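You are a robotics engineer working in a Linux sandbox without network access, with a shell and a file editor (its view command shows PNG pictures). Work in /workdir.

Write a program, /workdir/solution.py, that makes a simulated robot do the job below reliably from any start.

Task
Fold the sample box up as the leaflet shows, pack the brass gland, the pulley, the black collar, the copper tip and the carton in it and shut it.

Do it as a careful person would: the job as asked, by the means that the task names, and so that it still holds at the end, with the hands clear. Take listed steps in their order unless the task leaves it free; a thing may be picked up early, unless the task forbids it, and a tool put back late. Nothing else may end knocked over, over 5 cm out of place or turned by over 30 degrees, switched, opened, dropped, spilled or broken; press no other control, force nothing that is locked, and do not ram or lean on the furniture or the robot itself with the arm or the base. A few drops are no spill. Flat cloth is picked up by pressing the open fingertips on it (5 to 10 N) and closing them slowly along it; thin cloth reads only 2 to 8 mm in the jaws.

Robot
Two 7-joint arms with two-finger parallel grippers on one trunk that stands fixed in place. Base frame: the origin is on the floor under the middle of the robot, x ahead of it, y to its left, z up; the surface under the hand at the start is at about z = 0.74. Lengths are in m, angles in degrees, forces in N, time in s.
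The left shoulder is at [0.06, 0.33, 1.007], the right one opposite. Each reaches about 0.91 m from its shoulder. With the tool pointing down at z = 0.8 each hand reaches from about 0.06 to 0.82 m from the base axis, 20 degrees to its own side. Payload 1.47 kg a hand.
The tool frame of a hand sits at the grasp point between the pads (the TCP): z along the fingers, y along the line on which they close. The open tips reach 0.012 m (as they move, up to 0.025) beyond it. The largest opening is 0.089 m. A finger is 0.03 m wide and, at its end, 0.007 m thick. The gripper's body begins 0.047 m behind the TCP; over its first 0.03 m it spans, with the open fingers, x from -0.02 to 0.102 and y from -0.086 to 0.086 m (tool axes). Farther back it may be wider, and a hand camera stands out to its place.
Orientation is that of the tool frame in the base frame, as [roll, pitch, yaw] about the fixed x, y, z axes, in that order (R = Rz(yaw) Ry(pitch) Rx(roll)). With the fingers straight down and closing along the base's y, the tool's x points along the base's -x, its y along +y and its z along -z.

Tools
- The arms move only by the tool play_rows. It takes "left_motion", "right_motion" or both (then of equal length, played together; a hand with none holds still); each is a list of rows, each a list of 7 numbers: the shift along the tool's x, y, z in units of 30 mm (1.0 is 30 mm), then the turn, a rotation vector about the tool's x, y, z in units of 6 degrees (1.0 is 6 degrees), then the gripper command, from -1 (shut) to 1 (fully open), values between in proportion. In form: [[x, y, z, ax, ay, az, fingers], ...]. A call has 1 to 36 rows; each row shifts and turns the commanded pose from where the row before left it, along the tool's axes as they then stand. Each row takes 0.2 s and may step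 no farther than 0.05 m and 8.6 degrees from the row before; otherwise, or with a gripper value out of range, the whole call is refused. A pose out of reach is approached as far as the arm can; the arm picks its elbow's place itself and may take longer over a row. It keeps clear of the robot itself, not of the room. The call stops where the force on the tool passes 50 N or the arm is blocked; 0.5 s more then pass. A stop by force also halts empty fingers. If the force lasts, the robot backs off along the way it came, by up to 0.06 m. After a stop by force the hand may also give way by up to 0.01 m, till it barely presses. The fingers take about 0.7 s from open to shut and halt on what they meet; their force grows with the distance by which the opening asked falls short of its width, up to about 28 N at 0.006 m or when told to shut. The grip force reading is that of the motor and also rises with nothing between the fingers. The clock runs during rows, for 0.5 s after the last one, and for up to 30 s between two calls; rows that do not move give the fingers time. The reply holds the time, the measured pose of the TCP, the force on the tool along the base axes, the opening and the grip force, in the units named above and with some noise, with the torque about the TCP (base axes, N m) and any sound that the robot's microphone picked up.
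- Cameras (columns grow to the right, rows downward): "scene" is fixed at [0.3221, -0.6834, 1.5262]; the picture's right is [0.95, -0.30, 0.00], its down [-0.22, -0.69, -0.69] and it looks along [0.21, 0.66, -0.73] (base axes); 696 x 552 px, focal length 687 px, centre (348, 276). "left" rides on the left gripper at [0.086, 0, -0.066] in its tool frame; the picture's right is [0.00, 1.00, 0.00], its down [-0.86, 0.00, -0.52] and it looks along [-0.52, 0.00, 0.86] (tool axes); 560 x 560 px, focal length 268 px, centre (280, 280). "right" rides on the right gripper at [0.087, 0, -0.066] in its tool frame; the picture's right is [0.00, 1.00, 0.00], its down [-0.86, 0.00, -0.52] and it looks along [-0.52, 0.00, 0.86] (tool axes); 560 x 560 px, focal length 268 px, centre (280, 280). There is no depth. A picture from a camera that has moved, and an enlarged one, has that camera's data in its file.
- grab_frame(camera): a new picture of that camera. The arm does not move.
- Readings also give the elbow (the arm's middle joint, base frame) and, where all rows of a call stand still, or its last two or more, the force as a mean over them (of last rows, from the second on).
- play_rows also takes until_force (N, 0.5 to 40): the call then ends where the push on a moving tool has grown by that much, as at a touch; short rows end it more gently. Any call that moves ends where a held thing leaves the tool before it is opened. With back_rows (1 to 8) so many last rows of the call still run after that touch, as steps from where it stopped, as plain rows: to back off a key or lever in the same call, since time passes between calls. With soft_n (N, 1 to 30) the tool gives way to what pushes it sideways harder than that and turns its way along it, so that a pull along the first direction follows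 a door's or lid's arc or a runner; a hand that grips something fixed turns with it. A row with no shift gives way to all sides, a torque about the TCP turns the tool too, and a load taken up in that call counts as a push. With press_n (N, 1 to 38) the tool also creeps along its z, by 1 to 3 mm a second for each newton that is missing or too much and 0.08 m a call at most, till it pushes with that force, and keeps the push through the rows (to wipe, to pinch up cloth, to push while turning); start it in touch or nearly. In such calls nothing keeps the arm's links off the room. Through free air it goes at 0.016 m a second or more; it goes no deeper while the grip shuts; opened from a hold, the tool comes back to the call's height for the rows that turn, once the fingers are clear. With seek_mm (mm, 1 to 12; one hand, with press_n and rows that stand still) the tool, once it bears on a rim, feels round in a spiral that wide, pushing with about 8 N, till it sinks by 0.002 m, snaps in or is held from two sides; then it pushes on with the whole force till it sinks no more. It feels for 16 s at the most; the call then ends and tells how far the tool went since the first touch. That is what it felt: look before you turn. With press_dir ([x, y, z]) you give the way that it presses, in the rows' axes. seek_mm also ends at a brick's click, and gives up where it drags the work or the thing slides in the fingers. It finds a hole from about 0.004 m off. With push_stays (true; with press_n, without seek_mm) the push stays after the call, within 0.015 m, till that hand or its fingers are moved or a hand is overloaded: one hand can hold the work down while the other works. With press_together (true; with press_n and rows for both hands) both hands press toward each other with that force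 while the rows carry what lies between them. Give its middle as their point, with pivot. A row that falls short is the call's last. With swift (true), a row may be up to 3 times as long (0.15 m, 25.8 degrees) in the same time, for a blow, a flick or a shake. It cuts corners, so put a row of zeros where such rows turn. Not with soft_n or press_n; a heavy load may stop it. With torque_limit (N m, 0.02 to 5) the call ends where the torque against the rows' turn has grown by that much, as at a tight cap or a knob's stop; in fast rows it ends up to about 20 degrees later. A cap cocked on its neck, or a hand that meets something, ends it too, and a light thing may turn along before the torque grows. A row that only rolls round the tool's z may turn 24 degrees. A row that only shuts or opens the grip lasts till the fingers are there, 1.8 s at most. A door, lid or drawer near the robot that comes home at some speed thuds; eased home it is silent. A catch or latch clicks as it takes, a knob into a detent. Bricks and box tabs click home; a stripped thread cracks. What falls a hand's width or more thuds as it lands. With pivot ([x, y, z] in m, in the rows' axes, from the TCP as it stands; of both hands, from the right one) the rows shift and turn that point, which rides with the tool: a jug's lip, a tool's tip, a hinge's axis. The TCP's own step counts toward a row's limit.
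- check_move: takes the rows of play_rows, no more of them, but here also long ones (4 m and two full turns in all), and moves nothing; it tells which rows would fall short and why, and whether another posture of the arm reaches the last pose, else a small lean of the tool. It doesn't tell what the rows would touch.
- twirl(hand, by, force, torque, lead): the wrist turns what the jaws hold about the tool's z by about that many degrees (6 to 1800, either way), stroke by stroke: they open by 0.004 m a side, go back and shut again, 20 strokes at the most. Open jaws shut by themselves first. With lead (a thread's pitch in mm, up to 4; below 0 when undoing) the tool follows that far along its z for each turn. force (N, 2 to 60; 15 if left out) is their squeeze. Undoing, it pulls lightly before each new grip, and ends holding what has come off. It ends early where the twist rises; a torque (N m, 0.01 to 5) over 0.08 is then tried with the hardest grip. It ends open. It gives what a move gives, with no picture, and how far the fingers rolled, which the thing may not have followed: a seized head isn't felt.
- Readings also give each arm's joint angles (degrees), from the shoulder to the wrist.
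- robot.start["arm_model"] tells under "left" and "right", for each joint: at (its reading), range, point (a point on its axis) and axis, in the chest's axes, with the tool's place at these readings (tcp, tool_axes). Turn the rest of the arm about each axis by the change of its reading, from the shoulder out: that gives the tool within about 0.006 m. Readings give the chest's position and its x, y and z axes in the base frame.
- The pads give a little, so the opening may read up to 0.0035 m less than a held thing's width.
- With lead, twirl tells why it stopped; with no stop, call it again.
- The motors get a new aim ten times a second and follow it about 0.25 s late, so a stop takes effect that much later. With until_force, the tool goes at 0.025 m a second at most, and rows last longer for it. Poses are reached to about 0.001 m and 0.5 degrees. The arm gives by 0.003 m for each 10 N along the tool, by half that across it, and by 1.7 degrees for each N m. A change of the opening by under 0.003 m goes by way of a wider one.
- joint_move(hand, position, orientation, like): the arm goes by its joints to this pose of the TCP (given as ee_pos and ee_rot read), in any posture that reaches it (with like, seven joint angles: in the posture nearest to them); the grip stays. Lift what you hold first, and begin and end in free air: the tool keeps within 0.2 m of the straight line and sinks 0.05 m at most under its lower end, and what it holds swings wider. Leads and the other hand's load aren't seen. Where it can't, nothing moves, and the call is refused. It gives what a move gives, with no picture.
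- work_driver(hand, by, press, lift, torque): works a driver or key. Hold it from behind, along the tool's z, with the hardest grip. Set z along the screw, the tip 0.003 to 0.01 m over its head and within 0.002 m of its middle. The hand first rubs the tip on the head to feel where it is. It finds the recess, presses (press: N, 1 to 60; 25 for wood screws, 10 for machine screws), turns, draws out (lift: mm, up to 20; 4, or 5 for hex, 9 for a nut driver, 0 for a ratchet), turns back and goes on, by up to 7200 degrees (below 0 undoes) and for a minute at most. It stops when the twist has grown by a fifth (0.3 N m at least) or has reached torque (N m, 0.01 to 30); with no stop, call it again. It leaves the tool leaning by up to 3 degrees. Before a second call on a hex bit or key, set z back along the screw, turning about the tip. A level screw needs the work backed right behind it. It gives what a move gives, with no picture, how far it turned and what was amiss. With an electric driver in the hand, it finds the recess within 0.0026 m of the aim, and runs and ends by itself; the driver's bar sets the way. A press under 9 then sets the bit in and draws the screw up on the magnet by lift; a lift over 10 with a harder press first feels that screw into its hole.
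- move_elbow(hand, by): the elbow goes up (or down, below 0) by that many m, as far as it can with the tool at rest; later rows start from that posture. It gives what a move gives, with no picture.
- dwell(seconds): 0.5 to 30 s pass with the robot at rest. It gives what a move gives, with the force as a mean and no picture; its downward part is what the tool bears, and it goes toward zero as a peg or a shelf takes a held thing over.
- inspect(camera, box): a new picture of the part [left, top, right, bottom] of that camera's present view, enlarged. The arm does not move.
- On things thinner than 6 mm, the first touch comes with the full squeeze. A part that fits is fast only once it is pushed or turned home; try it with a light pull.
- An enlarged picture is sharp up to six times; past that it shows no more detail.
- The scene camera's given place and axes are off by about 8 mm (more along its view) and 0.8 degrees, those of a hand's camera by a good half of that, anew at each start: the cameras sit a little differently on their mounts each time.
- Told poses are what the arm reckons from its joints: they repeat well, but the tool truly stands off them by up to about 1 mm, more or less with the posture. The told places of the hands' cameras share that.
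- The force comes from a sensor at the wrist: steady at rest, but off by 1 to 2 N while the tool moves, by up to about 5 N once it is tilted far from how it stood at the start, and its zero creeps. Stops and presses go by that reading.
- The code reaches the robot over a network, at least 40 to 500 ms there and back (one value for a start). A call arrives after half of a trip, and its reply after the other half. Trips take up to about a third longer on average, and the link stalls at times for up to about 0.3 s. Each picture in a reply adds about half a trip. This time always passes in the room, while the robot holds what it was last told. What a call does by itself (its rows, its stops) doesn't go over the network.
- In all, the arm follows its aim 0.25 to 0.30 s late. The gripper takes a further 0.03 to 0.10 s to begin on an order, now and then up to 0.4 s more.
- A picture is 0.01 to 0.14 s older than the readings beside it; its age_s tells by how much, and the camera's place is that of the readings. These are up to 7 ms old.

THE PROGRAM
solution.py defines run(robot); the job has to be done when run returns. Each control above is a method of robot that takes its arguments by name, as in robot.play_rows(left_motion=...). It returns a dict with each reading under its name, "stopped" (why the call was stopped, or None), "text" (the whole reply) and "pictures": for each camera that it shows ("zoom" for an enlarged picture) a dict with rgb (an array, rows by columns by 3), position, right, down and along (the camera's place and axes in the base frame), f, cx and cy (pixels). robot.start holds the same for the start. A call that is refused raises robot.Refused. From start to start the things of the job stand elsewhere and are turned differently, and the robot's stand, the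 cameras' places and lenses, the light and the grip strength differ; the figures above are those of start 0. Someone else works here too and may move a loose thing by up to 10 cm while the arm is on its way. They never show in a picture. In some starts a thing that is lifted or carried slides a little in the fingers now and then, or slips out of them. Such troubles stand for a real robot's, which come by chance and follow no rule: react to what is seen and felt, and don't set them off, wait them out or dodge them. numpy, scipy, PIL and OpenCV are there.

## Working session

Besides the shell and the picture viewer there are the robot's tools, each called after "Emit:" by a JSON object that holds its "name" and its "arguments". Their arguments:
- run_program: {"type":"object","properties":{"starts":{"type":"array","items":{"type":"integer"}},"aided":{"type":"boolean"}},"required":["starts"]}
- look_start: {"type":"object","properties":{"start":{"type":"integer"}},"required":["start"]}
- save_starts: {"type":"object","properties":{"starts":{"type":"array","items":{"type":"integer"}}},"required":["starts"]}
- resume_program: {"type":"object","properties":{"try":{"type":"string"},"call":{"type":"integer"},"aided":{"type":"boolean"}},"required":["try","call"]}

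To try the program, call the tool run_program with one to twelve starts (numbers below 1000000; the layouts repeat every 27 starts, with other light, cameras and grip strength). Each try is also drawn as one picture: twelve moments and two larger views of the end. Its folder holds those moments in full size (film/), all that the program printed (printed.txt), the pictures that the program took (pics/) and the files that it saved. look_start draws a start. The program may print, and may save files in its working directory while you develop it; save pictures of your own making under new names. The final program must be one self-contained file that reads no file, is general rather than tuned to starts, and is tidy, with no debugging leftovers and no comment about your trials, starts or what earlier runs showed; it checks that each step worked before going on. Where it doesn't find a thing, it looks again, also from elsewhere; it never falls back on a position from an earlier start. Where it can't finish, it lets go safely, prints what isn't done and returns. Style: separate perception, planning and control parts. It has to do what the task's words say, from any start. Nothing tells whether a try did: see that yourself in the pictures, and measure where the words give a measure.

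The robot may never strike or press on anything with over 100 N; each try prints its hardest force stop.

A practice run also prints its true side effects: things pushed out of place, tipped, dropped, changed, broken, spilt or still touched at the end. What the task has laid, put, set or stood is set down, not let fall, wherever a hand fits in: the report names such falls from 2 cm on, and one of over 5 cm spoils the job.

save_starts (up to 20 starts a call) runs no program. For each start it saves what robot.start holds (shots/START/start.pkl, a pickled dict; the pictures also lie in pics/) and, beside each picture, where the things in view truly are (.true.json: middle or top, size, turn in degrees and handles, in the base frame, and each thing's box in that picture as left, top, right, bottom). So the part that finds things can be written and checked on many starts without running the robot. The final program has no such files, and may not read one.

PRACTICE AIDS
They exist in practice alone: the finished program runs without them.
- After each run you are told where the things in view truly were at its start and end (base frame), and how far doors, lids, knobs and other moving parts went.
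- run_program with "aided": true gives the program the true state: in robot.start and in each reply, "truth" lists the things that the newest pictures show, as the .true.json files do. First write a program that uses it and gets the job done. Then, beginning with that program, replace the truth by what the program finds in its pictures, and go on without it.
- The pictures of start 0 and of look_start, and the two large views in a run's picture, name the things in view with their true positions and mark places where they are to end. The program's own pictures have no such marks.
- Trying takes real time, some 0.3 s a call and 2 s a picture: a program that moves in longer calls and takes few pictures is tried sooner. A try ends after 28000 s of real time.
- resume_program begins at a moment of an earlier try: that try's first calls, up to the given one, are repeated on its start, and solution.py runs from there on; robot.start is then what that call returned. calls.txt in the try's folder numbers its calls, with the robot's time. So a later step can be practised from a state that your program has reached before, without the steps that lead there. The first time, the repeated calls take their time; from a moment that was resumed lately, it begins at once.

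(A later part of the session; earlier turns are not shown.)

```bash
cd /workdir && cat src/4_planning.py src/5_control.py
```

```text
# ======================================================================================================
# Planning: poses for the folds (box frame), places for the box, grasps and places for the parts
# ======================================================================================================

Pose = namedtuple("Pose", "tcp axes gap")
Crease = namedtuple("Crease", "hinge outward length")
Slot = namedtuple("Slot", "u v closing")
Grasp = namedtuple("Grasp", "hand pose opening lean")

SIDE = {hand: Crease(vec(0, 86.6 * s, 1.5), s * V, 44.6) for hand, s in SIGN.items()}
WING = {hand: Crease(vec(190, 81.6 * s, 1.5), s * V, 36.9) for hand, s in SIGN.items()}
FLAP = Crease(vec(242.6, 0, 1.5), U, 35.5)
INNER_WALL = Crease(vec(-117.4, 0, 1.5), -U, 45.8)
BACK_HINGE = vec(69.2, 0, 1.5)
DOUBLE_WALL_U = -65.8
PRESS_POINTS = np.array([(u, s * v, CARD) for s in (1, -1) for u, v in ((-138, 40), (-40, 106), (40, 106), (180, 45))])

# In packing order: each slot leaves room for the fingers between the walls and the parts already there.
SLOTS = {"pulley": Slot(-28, -20, 86), "carton": Slot(27, 30, 63), "black collar": Slot(-2, -57, 13),
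         "brass gland": Slot(25, -29, 119), "copper tip": Slot(-22, 36, 87)}
GRIP_HEIGHT = {"pulley": 7, "carton": 7, "black collar": 6, "brass gland": 4.5, "copper tip": 9}


def bearing(angle):
    return vec(cos(angle), sin(angle), 0)


def tool_axes(camera, toward=U, lean=0.0):
    """Fingers down, the camera on the given side, the wrist leaning `toward` a side."""
    return turn(np.cross(W, toward), lean) @ np.column_stack([camera, np.cross(camera, W), -W])


def tip_pose(point, axes, gap, finger=None):
    """Puts the middle between the fingertips at a point, or else the tip of the pad on the side `finger`."""
    aside = 0 if finger is None else np.sign(axes[:, 1] @ finger) * gap / 2
    return Pose(np.asarray(point, float) - axes @ (0, aside, fingertip_reach(gap)), axes, gap)


def tip_of(pose, finger=None):
    return pose.tcp - tip_pose((0, 0, 0), pose.axes, pose.gap, finger).tcp


def shifted(pose, shift, gap=None):
    return Pose(pose.tcp + shift, pose.axes, pose.gap if gap is None else gap)


def raised(pose, height):
    """The same pose with the fingertips at that height."""
    return shifted(pose, (height - tip_of(pose)[2]) * W)


def placed(frame, pose):
    return Pose(frame.to_base(pose.tcp), frame.axes @ pose.axes, pose.gap)


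def pinch_pose(point, axes, thickness=CARD):
    return tip_pose(point, axes, thickness)._replace(gap=0)


def rest_pose(hand):
    return Pose(vec(330, 330 * SIGN[hand], 200), tool_axes(U), 60)


def watch_pose(hand, u, inward=True):
    """With the camera turned inward, it is nearly above the creases at the hand's side of the box."""
    s = SIGN[hand]
    return Pose(vec(u, s * (150 if inward else 115), 140), tool_axes(-s * V if inward else s * V), 88)


def holding_pose(u, v, camera, toward, lean):
    """Shut fingertips just over the card, ready to press it on the table."""
    axes = tool_axes(camera, toward, lean)
    return tip_pose((u, v, CARD + 3 + np.abs(axes[2, :2]) @ (15, 5.5)), axes, 0)


def holder_pose(hand, u):
    return holding_pose(u, 50 * SIGN[hand], U, SIGN[hand] * V, 12)


def edge_pose(crease, camera, angle=0.0):
    """One pad on the table, a little beyond a panel's free edge."""
    point = (crease.hinge + (crease.length * cos(angle) + 7) * crease.outward) * (1, 1, 0)
    return tip_pose(point, tool_axes(camera, crease.outward, 6), 60, crease.outward)


def pad_push(crease, camera, angle, gap=None):
    """One pad behind a panel that stands at that angle."""
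    lean, depth = np.interp(angle, (90, 135), (6, 16)), crease.length / 4.5
    axes = tool_axes(camera, crease.outward, lean)
    along, behind = (crease.outward * cos(a) + W * sin(a) for a in (angle, angle - 90))
    point = crease.hinge + CARD / 2 * behind + crease.length * along + depth * (
        axes[:, 2] if angle < 90 - lean else -along)
    return tip_pose(point, axes, gap or np.interp(angle, (50, 100), (60, 26)), crease.outward)


def ear_poses(hand, end, side_angle):
    """The sweep that turns an ear (end -1: front, 1: back) flat on its side wall, the pinch and the release."""
    s, lean = SIGN[hand], 0.7 * (90 - side_angle)
    axes = tool_axes(U, s * V, lean)
    up, inward, outward = -axes[:, 2], vec(0, -s * cos(lean), sin(lean)), end * U
    hinge = vec(65.6 * end, 86.6 * s, 1.5) + 24 * up

    def behind_ear(angle, distance=CARD / 2):
        pad = 36 * sin(angle) - distance * cos(angle) - np.interp(angle, (70, 100), (17, 0))
        gap = 48 if angle < 110 else min(48, pad + 9)
        return tip_pose(hinge + outward * (36 * cos(angle) + distance * sin(angle) + 15) + inward * (pad - gap / 2),
                        axes, gap)
    sweep = [behind_ear(0, 14)] + [behind_ear(angle) for angle in range(0, 166, 15)]
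    release = tip_pose(hinge - 20 * outward + 8 * inward, axes, 30)
    return sweep, pinch_pose(hinge - 20 * outward + 2.6 * inward, axes, 8), [release, shifted(release, 52 * up)]


def inner_wall_point(front, bend, distance):
    """A point in the inner wall, with the front wall raised by `front` and the inner wall bent on by `bend`."""
    def way(angle):
        return vec(-cos(angle), 0, sin(angle))
    return vec(-69.1, -15, 1.5) + 44.9 * way(front) + 6.8 * way(front + bend / 4) + distance * way(front + bend)


def inner_wall_push(bend, gap):
    """One pad behind the inner wall's free edge."""
    axes = tool_axes(-V, -U, 6)
    return tip_pose(inner_wall_point(bend / 16, bend, 42.4) - CARD / 2 * U + 11 * axes[:, 2], axes, gap, -U)


def inner_wall_grip(front, bend, gap=0):
    """The fingers round the inner wall; while they are open, the outer pad lies on it."""
    axes = tool_axes(-V, -U, 90 - front - bend)
    point = inner_wall_point(front, bend, 20)
    return tip_pose(point - CARD / 2 * U, axes, gap, -U) if gap else pinch_pose(point, axes)


def roll_over_poses():
    """The inner fingertip rolls the inner wall over the ears, while the outer one backs the front wall. On the
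    way the front wall is let back a little, so that the ears can go down and draw the sides upright."""
    way = [(-146, 58, 12, 46), (-100, 68, 12, 46), (-76, 70, 14, 46), (-52, 70, 18, 46), (-38, 62, 18, 46),
           (-46, 56, 18, 44), (-58, 52, 18, 40), (-61, 46, 18, 38), (-61, 40, 18, 36), (-57, 34, 18, 34),
           (-48, 32, 14, 29), (-50, 27, 10, 22), (-57, 20, 3, 14)]
    return [tip_pose((u, -15, w), tool_axes(-V, -U, lean), gap, U) for u, w, lean, gap in way]


def double_wall_grip(v, height):
    return pinch_pose((DOUBLE_WALL_U, v, height), tool_axes(-V), 3 * CARD)


def front_holder_pose():
    return holding_pose(40, 40, U, vec(0.4, 1, 0), 16)


def flap_holder_pose():
    return holding_pose(145, 0, -U, -U, 25)


def latch_pose():
    return tip_pose((DOUBLE_WALL_U, 60, 62), tool_axes(U, V, 35), 0)


def side_grip(hand, u, height, lean):
    return pinch_pose((u, 87 * SIGN[hand], height), tool_axes(U, -U, lean))


def wing_grip(hand, angle):
    """The fingers on a wing, with the back wall and the lid raised by that angle."""
    bend = turn(-V, angle)
    return pinch_pose(BACK_HINGE + bend @ (vec(178, 81.6 * SIGN[hand], 14) - BACK_HINGE),
                      bend @ tool_axes(U, U, 25))


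def lid_point(back, lid, distance, v):
    """A point on the lid's outer face; both angles count from the table."""
    def way(angle):
        return vec(cos(angle), 0, sin(angle))
    return BACK_HINGE + v * V + 45.1 * way(back) + distance * way(lid) + CARD / 2 * way(lid - 90)


def lid_push(back, angle):
    """The far pad behind the lid."""
    lean = np.interp(angle, (110, 150), (6, 0))
    axes = tool_axes(V, U, lean)
    if angle < 90 - lean:
        point = lid_point(back, angle, 129, 0) + 14 * axes[:, 2]
    else:
        point = lid_point(back, angle, np.interp(angle, (100, 150), (115, 92)), 0)
    return tip_pose(point, axes, np.interp(angle, (90, 125), (70, 88)), U)


def tuck_pose(lid, flap, distance):
    """One fingertip on the lid, the other behind the flap."""
    on_lid = lid_point(87, lid, distance, 0)
    on_flap = lid_point(87, lid, 128.3, 0) + turn(-V, lid) @ (CARD / 2 * W + turn(-V, flap) @ (24, 0, -CARD / 2))
    across = on_lid - on_flap
    return tip_pose((on_lid + on_flap) / 2, tool_axes(V, -U, heading(across[::2])), np.linalg.norm(across))


def lid_down_pose(lid):
    return tip_pose(lid_point(88, lid, 85, 0), tool_axes(V, -U, 8), 75, U)


def backstop_pose():
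    """Both fingertips behind the back wall."""
    axes = tool_axes(U, U, 14)
    return tip_pose(vec(72.5, -10, 24) + 15 * axes[:, 0], axes, 70)


def slot_pose(hand, name, box):
    """The hand with a part in its slot, with the camera on the side that twists the wrist less."""
    slot, part = SLOTS[name], PARTS[name]
    poses = [tip_pose((slot.u, slot.v, CARD + GRIP_HEIGHT[name]), tool_axes(bearing(slot.closing + a)), part.width)
             for a in (90, -90)]
    return min(poses, key=lambda pose: abs(twist(hand, placed(box, pose))))


# --- reach and room -----------------------------------------------------------------------------------

def shoulder(hand):
    return vec(60, 330 * SIGN[hand], 1007)


def wrist_offset(hand, pose):
    return pose.tcp - 247 * pose.axes[:, 2] - shoulder(hand)


def reach_margin(hand, pose):
    x, y, z = wrist_offset(hand, pose).T
    return 640 - np.hypot(np.hypot(x, y) - 76, z)


def lean_and_heading(axes):
    """Splits tool axes into a lean (a level rotation vector) and the side of the camera before leaning."""
    axis = np.cross(W, -axes[:, 2])
    lean = axis / max(np.linalg.norm(axis), 1e-9) * np.degrees(np.arccos(np.clip(-axes[2, 2], -1, 1)))
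    return lean, heading(Rotation.from_rotvec(-np.radians(lean)).apply(axes[:, 0]))


def twist(hand, pose):
    """About how far the last joint is from its middle: it is there with the camera away from the shoulder."""
    return wrap(lean_and_heading(pose.axes)[1] - heading(wrist_offset(hand, pose)))


def gripper_points(pose):
    tip, half = fingertip_reach(pose.gap), pose.gap / 2
    profile = [(0, 0), (6, 0), (13, 9), (20, 20), (26, 30), (32, 40), (44, 58), (44, 70)]
    points = [(x, s * (half + y), tip - z) for x in (-15, 0, 15) for s in (-1, 1) for y, z in profile]
    points += itertools.product((-50, 45, 104), (-16, 16), (-60, -95))
    points += itertools.product((-42, 42), (-50, 50), (-47, -150, -250))
    return np.array(points, float) @ pose.axes.T + pose.tcp


def distances(points, solid):
    """How far points are at least from a solid, taken as an upright prism; below zero inside it."""
    outline = cv2.convexHull(solid[:, :2].astype(np.float32))[:, 0].astype(float)
    sides = np.roll(outline, -1, axis=0) - outline
    normals = sides[:, ::-1] * (1, -1) / np.maximum(np.linalg.norm(sides, axis=1, keepdims=True), 1e-9)
    beside = (points[..., :2] @ normals.T - (outline * normals).sum(1)).max(-1)
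    return np.maximum(beside, points[..., 2] - solid[:, 2].max())


def clearance(points, solids):
    return min((distances(points, solid).min() for solid in solids), default=999.0)


def standing_solids(table):
    return [ROOM.to_base(prism(outline, 0, 300)) for outline in table.obstacles]


def blank_rim():
    """Points all round the flat blank."""
    corners = cv2.convexHull(np.vstack(joined(box_solids({})))[:, :2].astype(np.float32))[:, 0]
    return np.array([(*(a + (b - a) * t), 0) for a, b in zip(corners, np.roll(corners, -1, axis=0))
                     for t in np.arange(0, 1, 25 / max(np.linalg.norm(b - a), 25))])


# --- where the box is worked on -----------------------------------------------------------------------

Station = namedtuple("Station", "place watch_u area")


def choose_place(table, poses, card, least_x, wanted):
    """The place for the box, near the wanted one, at which these poses are in reach and clear of obstacles."""
    points = np.vstack([card] + [gripper_points(pose) for _, pose in poses])
    obstacles = standing_solids(table)

    def merit(place):
        reach = min(reach_margin(hand, placed(place, pose)) for hand, pose in poses)
        room = clearance(place.to_base(points), obstacles)
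        return (min(reach, 20) + 3 * min(reach - 3, 0) + min(room, 35) + 3 * min(room - 5, 0)
                - 0.05 * np.linalg.norm(place.xy - wanted))
    return max((Place(least_x + dx, y, 0.0) for dx in range(0, 121, 10) for y in range(-80, 221, 10)), key=merit)


def choose_stations(table, blank):
    """Places for three stages: the walls; the lid's flaps, with the box near enough to reach them; packing."""
    def both(make):
        return [(hand, make(hand)) for hand in HANDS]
    poses = both(lambda h: edge_pose(SIDE[h], U)) + both(lambda h: holder_pose(h, 0))
    poses += both(lambda h: ear_poses(h, 1, 80)[0][0]) + both(lambda h: watch_pose(h, 30))
    poses += both(lambda h: watch_pose(h, 30, False)) + [("right", inner_wall_grip(90, 30))]
    least_x = max(440, table.near + 180)
    walls = choose_place(table, poses, blank_rim(), least_x, (least_x, np.clip(blank.y, 0, 100)))

    poses = both(lambda h: edge_pose(WING[h], U)) + both(lambda h: holder_pose(h, 190))
    poses += both(lambda h: watch_pose(h, 110)) + [("left", edge_pose(FLAP, V)), ("left", wing_grip("left", 0))]
    least_x = max(370, table.near + 75)
    flaps = choose_place(table, poses, blank_rim(), max(330, table.near - 20), (least_x, walls.y))

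    poses = both(lambda h: tip_pose((27, -57 if h == "left" else 36, 10), tool_axes(U), 40))
    poses += [("left", shifted(lid_push(30, 30), (22, 0, 70))), ("right", shifted(backstop_pose(), 25 * U))]
    packing = choose_place(table, poses, np.zeros((1, 3)), least_x, flaps.xy)
    return [Station(walls, 30, rectangle(-215, 150, -185, 185) + rectangle(150, 295, -135, 135)),
            Station(flaps, 110, rectangle(-110, 240, -165, 165) + rectangle(240, 325, -80, 80)),
            Station(packing, 0, rectangle(-110, 260, -130, 130))]


def work_area(stations):
    """Solids over the part of the table on which the box and the hands round it will move."""
    areas = [station.place.to_base(prism(station.area, 0, 100)) for station in stations]
    return [np.vstack(pair) for pair in zip(areas, areas[1:] or areas)]


def swept_area(way):
    areas = [place.to_base(blank_rim() + 100 * W) for place in way]
    return [np.vstack(pair) for pair in zip(areas, areas[1:])]


def press_pairs(place, table):
    """Which of the PRESS_POINTS the left hand (rows) and the right hand (columns) can press at the same time."""
    points = place.to_base(PRESS_POINTS)
    free = points[:, 0] > max(table.near + 15, 240)
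    for solid in standing_solids(table):
        free &= distances(points + 45 * U, solid) > 85
    left, right = (free & (reach_margin(hand, tip_pose(points + 80 * W, DOWN, 0)) > 5) for hand in HANDS)
    apart = points[:, None] - points
    return left[:, None] & right & (apart[..., 1] > 110) & (np.linalg.norm(apart, axis=-1) > 200)
< truncated lines 334-360 >
...ace(a, b, count + 1)[1:]]
        return places

    def cost(places):
        rims = np.array([place.to_base(rim) for place in places])
        cramped = sum(np.maximum(25 - distances(rims, solid).min(1), 0).sum() for solid in standing_solids(table))
        overhang = np.maximum(table.near - rims[..., 0].min(1), 0).max()
        unreached = sum(not (a & b).any() for a, b in itertools.pairwise(press_pairs(p, table) for p in places))
        return 10 * (cramped + 50 * unreached + max(190 - rims[..., 0].min(), 0)) + overhang + 3 * len(places)
    rim, angle = blank_rim(), wrap(goal.yaw - box.yaw)
    vias = [None] + list(itertools.product(table.near + np.arange(100, 301, 40), range(-160, 281, 40)))
    angles = [angle] if abs(angle) < 120 else [angle, angle - 360 * np.sign(angle)]
    return min((way(via, a) for via in vias for a in angles), key=cost)


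# --- the parts ----------------------------------------------------------------------------------------

def plan_grasp(name, place, floor, solids, hands=HANDS):
    """The grasp with most room round the fingers; the hand leans toward its shoulder only to reach far out."""
    part = PARTS[name]
    point = vec(place.x, place.y, floor + GRIP_HEIGHT[name])

    def grasps():
        for hand, angle in itertools.product(hands, place.yaw + np.arange(0, 360, part.period or 15)):
            for lean in range(0, 28, 3):
                axes = tool_axes(bearing(angle), shoulder(hand) - point, lean)
                pose = tip_pose(point + max(15 * abs(axes[2, 0]) - 3, 0) * W, axes, part.width)
                if reach_margin(hand, placed(ROOM, shifted(pose, 70 * W))) > 4:
                    break
            yield from (Grasp(hand, pose, part.width + spare, lean) for spare in (24, 12))

    def merit(grasp):
        pose = placed(ROOM, grasp.pose._replace(gap=grasp.opening))
        reach = reach_margin(grasp.hand, pose)
        return (min(clearance(gripper_points(pose), solids), 12) + 0.3 * (grasp.opening - part.width)
                + 0.02 * SIGN[grasp.hand] * place.y + min(reach - 20, 0) - 100 * abs(pose.axes[2, 1])
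                - 0.01 * abs(twist(grasp.hand, pose)) - max(abs(twist(grasp.hand, pose)) - 150, 0))
    return max(grasps(), key=merit)


def parking_spot(hand, start, table, keep_free, others):
    """The nearest spot, easy for this hand to reach, that is clear of the work and of other things."""
    grid = Grid(max(table.near + 50, 280), table.far - 60, table.right + 50, table.left - 50, 10)
    points = grid.points(0).reshape(-1, 3)
    cost = 0.3 * np.linalg.norm(points[:, :2] - start, axis=1)
    for solids, room in ((keep_free, 45), (others, 75), (standing_solids(table), 130)):
        for solid in solids:
            cost += 5 * np.maximum(room - distances(points, solid), 0)
    cost += 5 * np.maximum(np.linalg.norm((points - shoulder(hand))[:, :2], axis=1) - 600, 0)
    cost += 5 * np.maximum(-SIGN[hand] * points[:, 1], 0)
    return points[np.argmin(cost), :2]


# ======================================================================================================
# Control
# ======================================================================================================

MAX_ROWS = 36
MAX_TURN = 8.0
GIVE = 0.55


class Slipped(Trouble):
    """A part left the fingers."""


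class Arms:
    """Turns poses in the base frame into rows, and keeps track of where each hand has been told to be."""

    def __init__(self, robot):
        self.robot, self.reply = robot, robot.start
        self.aim = {hand: self.measured(hand) for hand in HANDS}
        self.force_zero = {hand: np.zeros(3) for hand in HANDS}
        self.carrying = None
        self.clicks = 0

    def measured(self, hand):
        return Pose(1000 * vec(*self.reply[hand + "_ee_pos"]),
                    Rotation.from_euler("xyz", self.reply[hand + "_ee_rot"], degrees=True).as_matrix(),
                    min(1000 * self.reply[hand + "_finger_gap"], 89))

    def force(self, hand):
        return vec(*self.reply[hand + "_ft_force"]) - self.force_zero[hand]

    def picture(self, hand):
        return self.robot.grab_frame(camera=hand)["pictures"][hand]

    def steps(self, hand, poses, stride, free):
        """Cuts the way through the poses into rows. In free air the hand turns the way its wrist allows."""
        last, way = self.aim[hand], []
        joint = SIGN[hand] * self.reply[hand + "_joint angles"][6]
        twisted = joint + wrap(twist(hand, last) - joint)
        for pose in poses:
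            (lean, side), (next_lean, next_side) = lean_and_heading(last.axes), lean_and_heading(pose.axes)
            roll = wrap(next_side - side)
            twisted += roll - wrap(heading(wrist_offset(hand, pose)) - heading(wrist_offset(hand, last)))
            if free and abs(twisted) > 180:
                roll, twisted = roll - 360 * np.sign(twisted), wrap(twisted)
            bend = np.linalg.norm(next_lean - lean)
            count = int(max(np.linalg.norm(pose.tcp - last.tcp) / stride, (abs(roll) + bend) / MAX_TURN)) + 1
            for t in np.arange(1, count + 1) / count:
                tilt = Rotation.from_rotvec(np.radians(lean + t * (next_lean - lean))).as_matrix()
                way.append(Pose(last.tcp + t * (pose.tcp - last.tcp), tilt @ tool_axes(bearing(side + t * roll)),
                                last.gap + t * (pose.gap - last.gap)))
            last = pose
        gap = self.aim[hand].gap
        for index, pose in enumerate(way):
            gap = pose.gap if abs(pose.gap - gap) > 3.05 or pose.gap == 0 else gap
            way[index] = pose._replace(gap=gap)
        return way

    def rows(self, hand, way):
        rows = []
        for last, pose in zip([self.aim[hand]] + way, way):
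            rotation = Rotation.from_matrix(last.axes.T @ pose.axes).as_rotvec(degrees=True)
            rows.append([*((pose.tcp - last.tcp) @ last.axes / 30), *(rotation / 6), min(pose.gap / 44.5 - 1, 1)])
        return np.array(rows).tolist()

    def play(self, paths, stride=40, free=False, **options):
        """Moves the hands through their poses. Tells whether a touch that was asked for ended the move."""
        ways = {hand: self.steps(hand, poses, stride, free) for hand, poses in paths.items()}
        length = max(map(len, ways.values())) + free
        ways = {hand: way + way[-1:] * (length - len(way)) for hand, way in ways.items()}
        done = 0
        while done < length:
            batch = {hand: way[done:done + MAX_ROWS] for hand, way in ways.items()}
            try:
                self.reply = self.robot.play_rows(
                    **{hand + "_motion": self.rows(hand, way) for hand, way in batch.items()}, **options)
            except self.robot.Refused as refusal:
                raise Trouble(f"a move was refused: {refusal}") from refusal
            self.clicks += sum(heard.count("click") for heard in re.findall("heard:.*", self.reply["text"]))
            stop = self.reply["stopped"]
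            if not stop:
                for hand, way in batch.items():
                    self.arrive(hand, way[-1], free and done + MAX_ROWS >= length, options)
                done += MAX_ROWS
                continue
            row = int((re.findall(r"row (\d+)", stop) or [1])[0])
            touched = "as much as was asked" in stop
            for hand, way in batch.items():
                self.halt(hand, way[:row], touched)
            if touched:
                return True
            if "held thing left" not in stop:
                raise Trouble(stop)
            if self.carrying:
                raise Slipped(f"the {self.carrying} left the fingers")
            return self.play({hand: way[done + row - 1:] for hand, way in ways.items()}, stride, free, **options)
        return False

    def arrive(self, hand, target, free, options):
        """Corrects the reckoning of the told pose by the measured one, where that can be done."""
        measured, force = self.measured(hand), self.force(hand)
        miss = measured.tcp - target.tcp
        self.aim[hand] = target
        if "press_n" in options:
            direction = target.axes @ options["press_dir"]
            self.aim[hand] = shifted(target, direction * (direction @ (miss - GIVE * force)))
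        elif "out of reach" in self.reply["text"] and np.linalg.norm(miss) > 5:
            self.aim[hand] = measured._replace(gap=target.gap)
            raise Trouble(f"the {hand} hand does not reach a pose")
        elif free:
            self.force_zero[hand] = self.force_zero[hand] + force
            error = Rotation.from_matrix(target.axes.T @ measured.axes).as_rotvec()
            trust = 1 if np.linalg.norm(miss) > 1.2 else 0.3
            self.aim[hand] = Pose(target.tcp + trust * miss,
                                  target.axes @ Rotation.from_rotvec(0.3 * error).as_matrix(), target.gap)
        elif np.linalg.norm(miss - GIVE * force) > 2 + 0.4 * np.linalg.norm(force):
            self.aim[hand] = shifted(target, miss - GIVE * force)

    def halt(self, hand, way, on_line):
        """After a stop the told pose is the measured one or, after a touch, the nearest one on the way."""
        measured, nearest = self.measured(hand), []
        for last, pose in zip([self.aim[hand]] + way, way):
            leg = pose.tcp - last.tcp
            nearest.append(shifted(pose, -leg * np.clip((pose.tcp - measured.tcp) @ leg / max(leg @ leg, 1e-9), 0, 1)))
        self.aim[hand] = (min(nearest, key=lambda pose: np.linalg.norm(pose.tcp - measured.tcp)) if on_line
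                          else measured._replace(gap=way[-1].gap))

    def travel(self, frame, **paths):
        """Moves one hand or both through free air."""
        self.play({hand: [placed(frame, pose) for pose in poses] for hand, poses in paths.items()}, 45, True)


class Hand:
    """One hand, with poses and directions given in a frame on the table."""

    def __init__(self, arms, name, frame):
        self.arms, self.name, self.frame = arms, name, frame

    def local(self, pose):
        return Pose(self.frame.to_local(pose.tcp), self.frame.axes.T @ pose.axes, pose.gap)

    @property
    def aim(self):
        return self.local(self.arms.aim[self.name])

    @property
    def pose(self):
        return self.local(self.arms.measured(self.name))

    @property
    def force(self):
        return self.arms.force(self.name) @ self.frame.axes

    def travel(self, *poses):
        self.arms.travel(self.frame, **{self.name: poses})

    def move(self, *poses, stride=40, **options):
        return self.arms.play({self.name: [placed(self.frame, pose) for pose in poses]}, stride, **options)

    def feel(self, shift, force):
        """Moves slowly, at most that far, and tells whether it touched something."""
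        return self.move(shifted(self.aim, shift), stride=4, until_force=force)

    def press(self, direction, force, poses=None, **options):
        direction = (direction / np.linalg.norm(direction)) @ self.aim.axes
        self.move(*(poses or [self.aim] * 6), press_n=force, press_dir=direction.tolist(), **options)

    def grip(self, gap):
        self.move(*[self.aim._replace(gap=gap)] * 2)
        return self.pose.gap

    def rise(self, height):
        self.travel(raised(self.aim, max(height, tip_of(self.aim)[2])))

    @contextmanager
    def holding_down(self, pose, force, brace=0 * U, height=CARD):
        """Presses the card on the table, braced toward a side. The press is slanted toward the shoulder,
        because the arm gives away from it under the load."""
        self.travel(raised(pose, 85), pose)
        outward = bearing(heading(wrist_offset(self.name, self.arms.aim[self.name])) - self.frame.yaw)
        direction = -W - 0.55 * outward + 0.2 * brace
        self.press(direction, force / np.linalg.norm(direction), [self.aim] * 8, push_stays=True)
        if not height - 5 < tip_of(self.pose)[2] < tip_of(pose)[2] or self.force[2] < force / 2:
            raise Trouble("the card is not held down")
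        yield
        self.move(shifted(pose, -5 * direction), stride=10)
        self.rise(85)

    def pinch(self, pose, opening, thickness):
        """Comes along the fingers, shuts them, and checks that they hold that much card."""
        self.travel(shifted(pose, -60 * pose.axes[:, 2], opening))
        self.move(pose._replace(gap=opening), stride=20)
        self.shut_on(thickness)

    def shut_on(self, thickness):
        gap = self.grip(0)
        if not thickness - 1.6 < gap < thickness + 2.5:
            raise Trouble(f"the fingers hold {gap:.1f} mm instead of {thickness:.0f} mm of card")

    def unpinch(self, opening=30, distance=60):
        self.grip(opening)
        self.travel(shifted(self.aim, -distance * self.aim.axes[:, 2]))

    def lift_edge(self, crease, camera, angle):
        """Presses a pad on a panel's free edge and lifts it by friction. Gives the crease where it was felt."""
        start = edge_pose(crease, camera, angle)
        self.travel(raised(start, 80), raised(start, 36))
        if not self.feel(-39 * W, 2) or tip_of(self.pose, crease.outward)[2] > 2.5:
            raise Trouble("the fingertip does not find the table beside the card")
        self.move(shifted(self.aim, -0.5 * W))
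        if not self.feel(-16 * crease.outward, 5):
            raise Trouble("the fingertip does not find the card's edge")
        self.press(-crease.outward, 13)
        felt = (tip_of(self.pose, crease.outward) - crease.hinge) @ crease.outward - crease.length * cos(angle)
        crease = crease._replace(hinge=crease.hinge + np.clip(felt + 1, -6, 6) * crease.outward)

        def edge(a):
            return crease.length * (crease.outward * cos(a) + W * sin(a))
        for low, high in itertools.pairwise(np.linspace(angle, 60, 5)):
            arc = [shifted(self.aim, edge(a) - edge(low)) for a in np.linspace(low, high, 5)[1:]]
            self.press(-edge((low + high) / 2), 13, arc)
            if np.linalg.norm(tip_of(self.pose, crease.outward) - crease.hinge) < crease.length - 9:
                raise Trouble("the card's edge slid off the pad")
        self.travel(shifted(self.aim, 38 * crease.outward))
        return crease

    def fold_over(self, crease, camera, angle, limit, force):
        """Folds a panel from `angle` on past upright, so that it springs back to about upright."""
        if angle < 22:
            crease, angle = self.lift_edge(crease, camera, angle), 28
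        else:
            self.travel(raised(shifted(pad_push(crease, camera, angle), 14 * crease.outward), 80))
        self.move(shifted(pad_push(crease, camera, angle), 8 * crease.outward))
        self.move(*[pad_push(crease, camera, a) for a in np.append(np.arange(angle, limit, 8), limit)])
        if force:
            self.press(-crease.outward * sin(limit) + W * cos(limit), force)
        self.move(*[pad_push(crease, camera, a, 26) for a in np.linspace(limit - 10, 0.42 * limit, 7)])
        self.rise(80)
```

```bash
cd /workdir && cat src/6_job.py
```

```text
# ======================================================================================================
# The job
# ======================================================================================================

TRIES = 4
LOOKS = 4
STROKES = 8
CARRY_HEIGHT = 58
TRAVEL_HEIGHT = 150


class Scene:
    """What is known of the table, the box and the parts, and the looks that keep it up to date."""

    def __init__(self, arms):
        self.arms = arms
        self.eyes = {hand: Eye() for hand in HANDS}
        self.table = self.box = None
        self.folds, self.parts = {}, {}
        self.springy = set()

    def view(self, hand):
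        screens = [solid @ pose.axes.T + pose.tcp
                   for pose in map(self.arms.measured, HANDS) for solid in gripper_solids(pose.gap)]
        return View(self.arms.picture(hand), self.eyes[hand], screens)

    def views_from(self, frame, pose_of):
        self.arms.travel(frame, **{hand: [pose_of(hand)] for hand in HANDS})
        return [self.view(hand) for hand in HANDS]

    def overview(self, aside=0):
        """Six views from high above the table."""
        self.arms.travel(ROOM, **{hand: [raised(Hand(self.arms, hand, ROOM).aim, 320)] for hand in HANDS})
        return [view for x, camera in ((550, U), (550, -U), (340, -U)) for view in self.views_from(
            ROOM, lambda hand: Pose(vec(x, (225 + aside) * SIGN[hand], 340), tool_axes(camera), 89))]

    def survey(self, aside):
        views = self.overview(aside)
        for eye in self.eyes.values():
            eye.learn_colours([view for view in views if view.eye is eye])
        rough = search_box(views, {})
        if rough is None:
            raise Trouble("the blank is not seen")
        self.box, fit = calibrate(views, rough, 4)
        self.table = find_table(views, self.box)
        if fit.agreement < 0.5 or self.table is None:
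            raise Trouble("the blank and the table are not seen clearly")
        for name in PARTS:
            self.spot(name, views)
        for name in PARTS:
            if name not in self.parts:
                self.search(name)

    def calibrate_closely(self, u):
        views = [view for inward in (False, True)
                 for view in self.views_from(self.box, lambda hand: watch_pose(hand, u, inward))]
        self.locate_box(views)
        self.box, _ = calibrate(views, self.box, 2)

    def watch(self, u, creases=()):
        """Looks at the box from both sides: where it is, and how far these creases are folded."""
        views = self.views_from(self.box, lambda hand: watch_pose(hand, u))
        self.locate_box(views, creases)
        return views

    def locate_box(self, views, creases=()):
        if not self.fit(views, self.box, creases):
            if not self.fit(views, search_box(views, self.folds), creases):
                views = self.overview()
                if not self.fit(views, search_box(views, self.folds), creases):
                    raise Trouble("the box is not found")

    def fit(self, views, rough, creases):
        if rough is None:
            return False
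        place, folds = fit_box(views, rough, self.folds, searches=(16, 8))[0], dict(self.folds)
        for name in creases:
            folds[name] = measure_fold(views, place, folds, name)
        place, angles, fit = fit_box(views, place, folds, sorted(self.springy.union(creases)))
        if fit.agreement > 0.5 and fit.count > 40:
            self.box, self.folds = place._replace(yaw=wrap(place.yaw)), {**folds, **angles}
            return True
        return False

    def solids(self, without=None):
        """Everything on the table that a hand has to keep clear of."""
        return (standing_solids(self.table) + [self.box.to_base(solid) for solid in joined(box_solids(self.folds))]
                + [solid for name, place in self.parts.items() if name != without
                   for solid in part_solids(name, place, self.floor(place))])

    def floor(self, place):
        """The height of what a part at this place stands on."""
        point = self.box.to_local(place.to_base(np.zeros(3)))
        flat = [solid for solid in joined(box_solids(self.folds)) if solid[:, 2].max() < 2 * CARD]
        return CARD if clearance(point, flat) <= 0 else 0.0

    def spot(self, name, views, near=None):
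        """Finds a part in these views, anywhere on the table or near a place."""
        table = self.table
        grid = Grid.around(near.xy, 150) if near else Grid(table.near, table.far, table.right, table.left)
        allowed = ~grown(grid.fill(table.obstacles), 3) & (grid.x > table.near - 5)
        place = search_part(views, name, grid, allowed)
        if place is None:
            return False
        view = min(views, key=lambda view: np.linalg.norm(view.position[:2] - place.xy))
        fitted, fit = fit_part(view, name, place, self.floor(place))
        self.parts[name] = fitted if fit.count > 8 and fit.agreement > 0.3 else place
        return True

    def search(self, name):
        """Looks for a part all over the table."""
        if not any(self.spot(name, self.overview(aside)) for aside in (0, 150, -60)):
            raise Trouble(f"the {name} is not found")


class Job:
    def __init__(self, robot):
        self.arms = Arms(robot)
        self.scene = Scene(self.arms)
        self.stations = self.station = None

    def steps(self):
        """The leaflet's steps in its order; the lid's wings and flap are creased while it still lies flat."""
        steps = [("find the blank and the parts", self.survey), ("make room to fold", self.make_room)]
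        steps += [(f"fold the {hand} side up", partial(self.fold_side, hand)) for hand in HANDS]
        steps += [(f"fold the {hand} ears in", partial(self.fold_ears, hand)) for hand in HANDS[::-1]]
        steps += [("fold and lock the front wall", self.fold_front), ("pull the box nearer", partial(self.drag_to, 1))]
        steps += [(f"crease the {hand} wing", partial(self.fold_wing, hand)) for hand in HANDS]
        steps += [("crease the flap", self.fold_flap), ("raise the back wall", self.raise_back),
                  ("set the box ready for packing", partial(self.drag_to, 2))]
        steps += [(f"pack the {name}", partial(self.pack, name)) for name in SLOTS]
        return steps + [("shut the lid", self.shut_lid)]

    def carry_out(self, title, step):
        """Runs a step until its own checks pass. Tells whether they did."""
        for _ in range(TRIES):
            try:
                step()
                return True
            except Trouble as trouble:
                print(f"{title}: {trouble}")
                self.recover()
        return False

    def recover(self):
        """Lets go, takes the hands clear and looks at the box again."""
        try:
            self.let_go()
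            if self.station:
                self.watch(*self.scene.springy)
        except Trouble as trouble:
            print(f"while taking the hands clear: {trouble}")

    def let_go(self):
        for hand in self.hands(ROOM):
            if self.arms.carrying and hand.aim.gap == 0 and hand.pose.gap > 20:
                hand.feel((3 - tip_of(hand.aim)[2]) * W, 3)
                self.arms.carrying = None
            if hand.aim.gap == 0 and hand.pose.gap > 1.5:
                hand.grip(hand.pose.gap + 14)
            hand.rise(TRAVEL_HEIGHT)
        self.arms.carrying = None

    def leave(self):
        self.let_go()
        self.spread()
        self.arms.travel(ROOM, **{hand: [rest_pose(hand)] for hand in HANDS})

    def hands(self, frame=None, first="left"):
        return [Hand(self.arms, name, frame or self.scene.box) for name in (first, OTHER[first])]

    def spread(self):
        """Lifts the hands and moves them apart, so that they can turn."""
        paths = {}
        for hand in self.hands(self.scene.box if self.station else ROOM):
            s, above = SIGN[hand.name], raised(hand.aim, max(tip_of(hand.aim)[2], 135))
            paths[hand.name] = [above, shifted(above, s * V * max(130 - s * above.tcp[1], 0))]
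        self.arms.travel(hand.frame, **paths)

    def watch(self, *creases):
        self.spread()
        return self.scene.watch(self.station.watch_u, creases)

    def stand_by(self, **poses):
        """Takes each hand beside the box, high up, turned as for the pose it will go to."""
        self.arms.travel(self.scene.box, **{hand: [
            tip_pose((min(pose.tcp[0], 150), 130 * SIGN[hand], 130), pose.axes, pose.gap)]
            for hand, pose in poses.items()})

    def expect(self, crease, angle, least):
        """Looks whether a crease that was just folded has come to rest near that angle."""
        self.scene.folds[crease] = angle
        self.scene.springy.add(crease)
        self.watch(crease)
        if self.scene.folds[crease] < least:
            raise Trouble(f"the {crease} stands at {self.scene.folds[crease]:.0f} degrees only")

    # --- getting ready ------------------------------------------------------------------------------------

    def survey(self):
        self.scene.survey(0 if self.scene.box is None else 60)
        self.stations = choose_stations(self.scene.table, self.scene.box)

    def make_room(self):
        scene, goal = self.scene, self.stations[0].place
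        self.clear(work_area(self.stations) + swept_area(plan_slide(scene.box, goal, scene.table)))
        self.slide(goal)
        scene.calibrate_closely(self.stations[0].watch_u)
        self.station = self.stations[0]

    def clear(self, area):
        """Puts aside the parts that stand in the area, and those that only a leaning hand reaches."""
        scene = self.scene
        while True:
            grasps = {name: self.plan_grasp(name) for name, place in scene.parts.items()}
            due = [name for name, grasp in grasps.items() if grasp.lean or clearance(
                np.vstack(part_solids(name, scene.parts[name])), area) < 0]
            if not due:
                return
            name = max(due, key=lambda name: clearance(
                gripper_points(placed(ROOM, grasps[name].pose)), scene.solids(name)))
            self.park(name, area)

    def slide(self, goal):
        """Slides the flat blank to its place, stroke by stroke, under the shut fingertips of both hands."""
        scene = self.scene
        for _ in range(STROKES):
            self.spread()
            x, y, _ = np.clip(scene.box.to_base(56 * U), (380, -120, 0), (540, 120, 0))
            scene.locate_box(scene.views_from(
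                ROOM, lambda hand: Pose(vec(x, y + 130 * SIGN[hand], 230), tool_axes(U), 88)))
            if np.linalg.norm(scene.box.xy - goal.xy) < 8 and abs(scene.box.yaw) < 2.5:
                return
            way = plan_slide(scene.box, goal, scene.table)
            stroke = plan_stroke(way, scene.table)
            self.arms.play({name: [raised(poses[0], TABLE_Z + h) for h in (80, 38)] for name, poses in stroke.items()},
                           45, True)
            if self.arms.play({name: [shifted(poses[0], 3 * W)] for name, poses in stroke.items()}, until_force=4):
                raise Trouble("something lies on the blank")
            pressing = dict(press_n=18, press_dir=[0, 0, 1])
            self.arms.play({name: [self.arms.aim[name]] * 7 for name in HANDS}, **pressing)
            self.arms.play({name: [raised(pose, tip_of(self.arms.aim[name])[2]) for pose in poses]
                            for name, poses in stroke.items()}, 6, **pressing)
            self.arms.play({name: [shifted(self.arms.aim[name], 15 * W)] for name in HANDS})
            scene.box = way[len(stroke["left"]) - 1]
        raise Trouble("the blank does not follow the fingers")

    def drag_to(self, stage):
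        """Moves the box by its front wall."""
        goal = self.stations[stage].place
        if np.linalg.norm(self.scene.box.xy - goal.xy) > 8 or abs(self.scene.box.yaw) > 3:
            grip, hand = double_wall_grip(0, 20), self.hands()[1]
            self.arms.travel(self.scene.box, left=[shifted(watch_pose("left", 0), 150 * V)])
            hand.pinch(grip, 40, 3 * CARD)
            self.scene.box, hand = goal, Hand(self.arms, "right", goal)
            hand.move(grip, stride=20)
            hand.unpinch(40)
        self.station = self.stations[stage]
        self.watch()
        if np.linalg.norm(self.scene.box.xy - goal.xy) > 12:
            raise Trouble("the box has not come to its place")

    # --- folding ------------------------------------------------------------------------------------------

    def fold_panel(self, name, crease, camera, holding, limit, force):
        """One hand holds the card down, the other folds a panel over."""
        pusher, holder = self.hands(first=name.split()[0] if name != "flap" else "left")
        self.stand_by(**{pusher.name: edge_pose(crease, camera), holder.name: holding})
        pusher.travel(raised(edge_pose(crease, camera), 110))
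        angle = self.scene.folds.setdefault(name, 0)
        self.scene.springy.add(name)
        with holder.holding_down(holding, 28, crease.outward):
            pusher.fold_over(crease, camera, max(angle, 0), limit, force)

    def fold_side(self, hand):
        self.fold_panel(f"{hand} side", SIDE[hand], U, holder_pose(OTHER[hand], 0), 138, 20)
        self.scene.folds.update({f"{hand} front ear": -8, f"{hand} back ear": -8})
        self.expect(f"{hand} side", 78, 64)

    def fold_ears(self, side):
        hand, holder = self.hands(first=side)
        holding, folds = holder_pose(holder.name, 0), self.scene.folds
        self.stand_by(**{side: holding._replace(gap=48), holder.name: holding})
        with holder.holding_down(holding, 25):
            for end, ear in ((-1, f"{side} front ear"), (1, f"{side} back ear")):
                if folds[ear] < 85:
                    sweep, pinch, release = ear_poses(side, end, folds[f"{side} side"])
                    hand.travel(raised(sweep[0], 80), sweep[0])
                    hand.move(*sweep[1:], pinch)
                    hand.shut_on(2 * CARD)
                    hand.move(release[0], *release)
                    folds[ear] = 92
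        self.watch()

    def fold_front(self):
        holder, hand = self.hands()
        folds = self.scene.folds
        self.stand_by(left=front_holder_pose(), right=edge_pose(INNER_WALL, -V))
        hand.travel(raised(edge_pose(INNER_WALL, -V), 110))
        self.scene.springy |= {"front wall", "inner wall"}
        folds.setdefault("inner wall", 0)
        self.arms.clicks = 0
        try:
            with holder.holding_down(front_holder_pose(), 40, -U):
                if folds.setdefault("front wall", 0) < 25:
                    self.raise_front(hand, max(folds["inner wall"], 0))
                way = roll_over_poses()
                hand.travel(raised(way[0], 100), way[0])
                hand.move(*way[1:5], stride=6)
                hand.move(*way[5:], double_wall_grip(-15, 15), stride=2.5)
                hand.shut_on(3 * CARD)
            folds.update({"front wall": 88, "wall top": 45, "inner wall": 100, "left side": 87, "right side": 87})
            self.lock_front(hand)
        finally:
            hand.unpinch(76)
        folds.update({"front wall": 90, "wall top": 88, "inner wall": 92, "left side": 90, "right side": 90})
        self.scene.springy.clear()
        self.watch()

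    def raise_front(self, hand, bend):
        """Creases the inner wall and then, gripping it, the front wall."""
        if bend < 15:
            hand.lift_edge(INNER_WALL, -V, bend)
        else:
            hand.travel(raised(shifted(inner_wall_push(24, 60), -14 * U), 80))
        hand.move(shifted(inner_wall_push(24, 60), -8 * U))
        hand.move(*[inner_wall_push(angle, 60 if angle < 60 else 50) for angle in range(24, 81, 8)])
        hand.move(*[inner_wall_grip(6, 78, gap) for gap in (40, 28, 16, 6, 0)])
        hand.shut_on(CARD)
        arc = [(6, 78), (20, 72), (40, 60), (60, 48), (74, 38), (84, 28)]
        hand.move(*[inner_wall_grip(*angles) for angles in arc + [(70, 34), (46, 38)]], stride=6)
        hand.unpinch(30, 40)
        self.scene.folds.update({"front wall": 42, "inner wall": 38})

    def lock_front(self, hand):
        """While one hand pinches the double wall, the other presses on its top until the tabs click home."""
        frame = self.scene.box
        self.scene.box = Place(*frame.to_base((tip_of(hand.pose)[0] - DOUBLE_WALL_U) * U)[:2], frame.yaw)
        presser, hand = self.hands()
        with presser.holding_down(latch_pose(), 35, height=48):
            for gap in (10, 9.6, 10.4, 9.2, 10, 11):
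                hand.grip(0)
                hand.move(*[hand.aim._replace(gap=gap)] * 4)
                if self.arms.clicks >= 2:
                    return
        raise Trouble("the tabs do not click into their slots")

    def fold_wing(self, hand):
        self.fold_panel(f"{hand} wing", WING[hand], U, holder_pose(OTHER[hand], 190), 140, 25)
        self.expect(f"{hand} wing", 91, 82)

    def fold_flap(self):
        """The flap is creased less than the wings: its spring against the front wall will hold the lid shut."""
        self.fold_panel("flap", FLAP, V, flap_holder_pose(), 118, 0)
        self.expect("flap", 57, 40)

    def raise_back(self):
        hand, holder = self.hands()
        holding = side_grip(holder.name, -10, 18, 0)
        self.stand_by(**{hand.name: wing_grip(hand.name, 0), holder.name: holding})
        holder.pinch(holding, 40, CARD)
        hand.pinch(wing_grip(hand.name, 0), 40, CARD)
        hand.move(*[wing_grip(hand.name, angle) for angle in [*range(5, 96, 5), *range(90, 39, -10)]])
        hand.unpinch()
        holder.unpinch()
        self.station = self.station._replace(watch_u=0)
        self.expect("back wall", 31, 20)

    # --- moving the parts ---------------------------------------------------------------------------------

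    def work_alone(self, name):
        """Gives this hand the table: the other one goes to its rest."""
        hand, other = self.hands(ROOM, name)
        if np.linalg.norm(other.aim.tcp - rest_pose(other.name).tcp) > 10:
            other.travel(raised(other.aim, max(tip_of(other.aim)[2], TRAVEL_HEIGHT)), rest_pose(other.name))
        hand.rise(TRAVEL_HEIGHT)
        return hand

    def plan_grasp(self, name):
        place = self.scene.parts[name]
        return plan_grasp(name, place, self.scene.floor(place), self.scene.solids(name))

    def pick(self, name):
        """Looks at a part from just above until it is where it was thought to be, and lifts it."""
        scene, part = self.scene, PARTS[name]
        for _ in range(LOOKS):
            grasp, believed = self.plan_grasp(name), scene.parts[name]
            hand, pose = self.work_alone(grasp.hand), grasp.pose._replace(gap=grasp.opening)
            hand.travel(raised(pose, TRAVEL_HEIGHT), raised(pose, 75))
            if not scene.spot(name, [scene.view(hand.name)], believed):
                scene.search(name)
            found = scene.parts[name]
            roll = wrap(found.yaw - believed.yaw, part.period) if part.period else 0
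            if np.linalg.norm(found.xy - believed.xy) < 6 and abs(roll) < 10:
                break
        else:
            raise Trouble(f"the {name} is not seen steadily")
        pose = Pose(pose.tcp + (*(found.xy - believed.xy), 0), turn(W, roll) @ pose.axes, pose.gap)
        hand.move(raised(pose, 55))
        if hand.move(pose, until_force=4) and hand.pose.tcp[2] > pose.tcp[2] + 3:
            raise Trouble(f"the fingers touch something beside the {name}")
        if not part.width - 5 < hand.grip(0) < part.width + 7:
            raise Trouble(f"the {name} is not in the fingers")
        self.arms.carrying = name
        hand.move(shifted(hand.aim, (CARRY_HEIGHT - scene.floor(found)) * W), stride=20)
        return hand, shifted(pose, -scene.floor(found) * W, 0)

    def put_down(self, hand, name, way, pose):
        """Carries the part along a way and lowers it till it stands."""
        try:
            hand.travel(*[raised(p, CARRY_HEIGHT + GRIP_HEIGHT[name])._replace(gap=0) for p in way + [pose]])
            if hand.pose.gap < PARTS[name].width - 5:
                raise Slipped(f"the {name} left the fingers")
            height = np.inf
            while hand.move(shifted(pose, -5 * W, 0), until_force=2.5) and hand.pose.tcp[2] < height - 1.5:
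                height = hand.pose.tcp[2]
                if height < pose.tcp[2] + 2:
                    break
        finally:
            self.scene.parts[name] = Place(*hand.frame.to_base(tip_of(hand.pose))[:2],
                                           hand.frame.yaw + lean_and_heading(hand.pose.axes)[1])
        if hand.pose.tcp[2] > pose.tcp[2] + 10:
            return False
        self.arms.carrying = None
        hand.grip(hand.pose.gap + 7)
        hand.move(shifted(hand.aim, 30 * W), stride=15)
        hand.rise(100)
        return True

    def set_aside(self, hand, name, pose, area):
        scene = self.scene
        others = [solid for other, place in scene.parts.items() if other != name for solid in part_solids(other, place)]
        spot = parking_spot(hand.name, tip_of(pose)[:2], scene.table, area, others)
        if not self.put_down(hand, name, [], shifted(pose, (*(spot - tip_of(pose)[:2]), 0))):
            raise Trouble(f"something is in the way of the {name}")

    def park(self, name, area):
        hand, pose = self.pick(name)
        self.set_aside(hand, name, pose, area)

    def pack(self, name):
        scene, slot = self.scene, SLOTS[name]
        hand, _ = self.pick(name)
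        hand, pose = Hand(self.arms, hand.name, scene.box), slot_pose(hand.name, name, scene.box)
        u, v, _ = hand.aim.tcp
        way = [] if abs(v) < 90 and u < 90 else [hand.aim._replace(tcp=vec(u, np.sign(v) * max(abs(v), 190), 0)),
                                                 pose._replace(tcp=vec(slot.u, np.sign(v) * 170, 0))]
        if not self.put_down(hand, name, way, pose):
            raise Trouble(f"the {name} does not go down into the box")
        hand.travel(Pose(vec(-60, 0, 125), tool_axes(U), 80))
        if not scene.spot(name, [scene.view(hand.name)], scene.parts[name]):
            raise Trouble(f"the {name} is not seen in the box")
        miss = np.linalg.norm(scene.box.to_local(scene.parts[name].to_base(np.zeros(3)))[:2] - slot[:2])
        if miss > 6:
            raise Trouble(f"the {name} stands {miss:.0f} mm off its place")

    # --- shutting -----------------------------------------------------------------------------------------

    def shut_lid(self):
        self.watch()
        pusher, holder = self.hands()
        folds = self.scene.folds
        back, start = folds["back wall"], folds["back wall"] + folds.setdefault("lid", 0)
        way = [lid_push(np.interp(angle, (start, start + 69), (back, 89)), angle) for angle in np.arange(start, 137, 5)]
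        holding, backstop = side_grip("right", -25, 35, 45), backstop_pose()
        self.stand_by(left=way[0], right=holding)
        holder.pinch(holding, 30, CARD)
        pusher.travel(raised(pusher.aim, 190), raised(shifted(way[0], 22 * U), 190), shifted(way[0], 14 * U))
        self.scene.springy.add("lid")
        pusher.move(*way)
        holder.unpinch(20, 50)
        holder.travel(tip_pose((-40, -170, 90), tool_axes(U, -U, 20), 30), shifted(backstop, (25, -160, 45)),
                      shifted(backstop, (25, 0, 6)))
        holder.move(backstop, stride=10)
        pusher.move(*[lid_push(89, angle) for angle in (142, 148, 155)])
        for angles in ((155, 50, 97), (155, 70, 92), (155, 90, 88), (156, 115, 85), (161, 118, 85), (166.5, 112, 85)):
            pusher.move(*[tuck_pose(*angles)] * 2)
            if np.linalg.norm(pusher.force) > 20:
                raise Trouble("the flap does not go in")
        pusher.move(*[shifted(pusher.aim, -12 * U, pusher.aim.gap + 24)] * 2)
        for angle in (171, 176, 181):
            pusher.move(*[lid_down_pose(angle)] * 2)
            if np.linalg.norm(pusher.force) > 20:
                raise Trouble("the lid does not go down")
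        pusher.move(shifted(pusher.aim, 15 * W), stride=8)
        pusher.rise(135)
        holder.travel(shifted(holder.aim, 25 * U))
        folds.update({"back wall": 88, "flap": 90, "left wing": 90, "right wing": 90})
        self.scene.springy = {"back wall"}
        self.expect("lid", 92, 0)
        if folds is not None and self.scene.folds["back wall"] + self.scene.folds["lid"] < 176:
            raise Trouble("the lid has sprung up again")


def run(robot):
    job = Job(robot)
    left_to_do = job.steps()
    while left_to_do and job.carry_out(*left_to_do[0]):
        left_to_do.pop(0)
    job.leave()
    print("Not done: " + "; ".join(title for title, _ in left_to_do) if left_to_do else "The box is packed and shut.")
```

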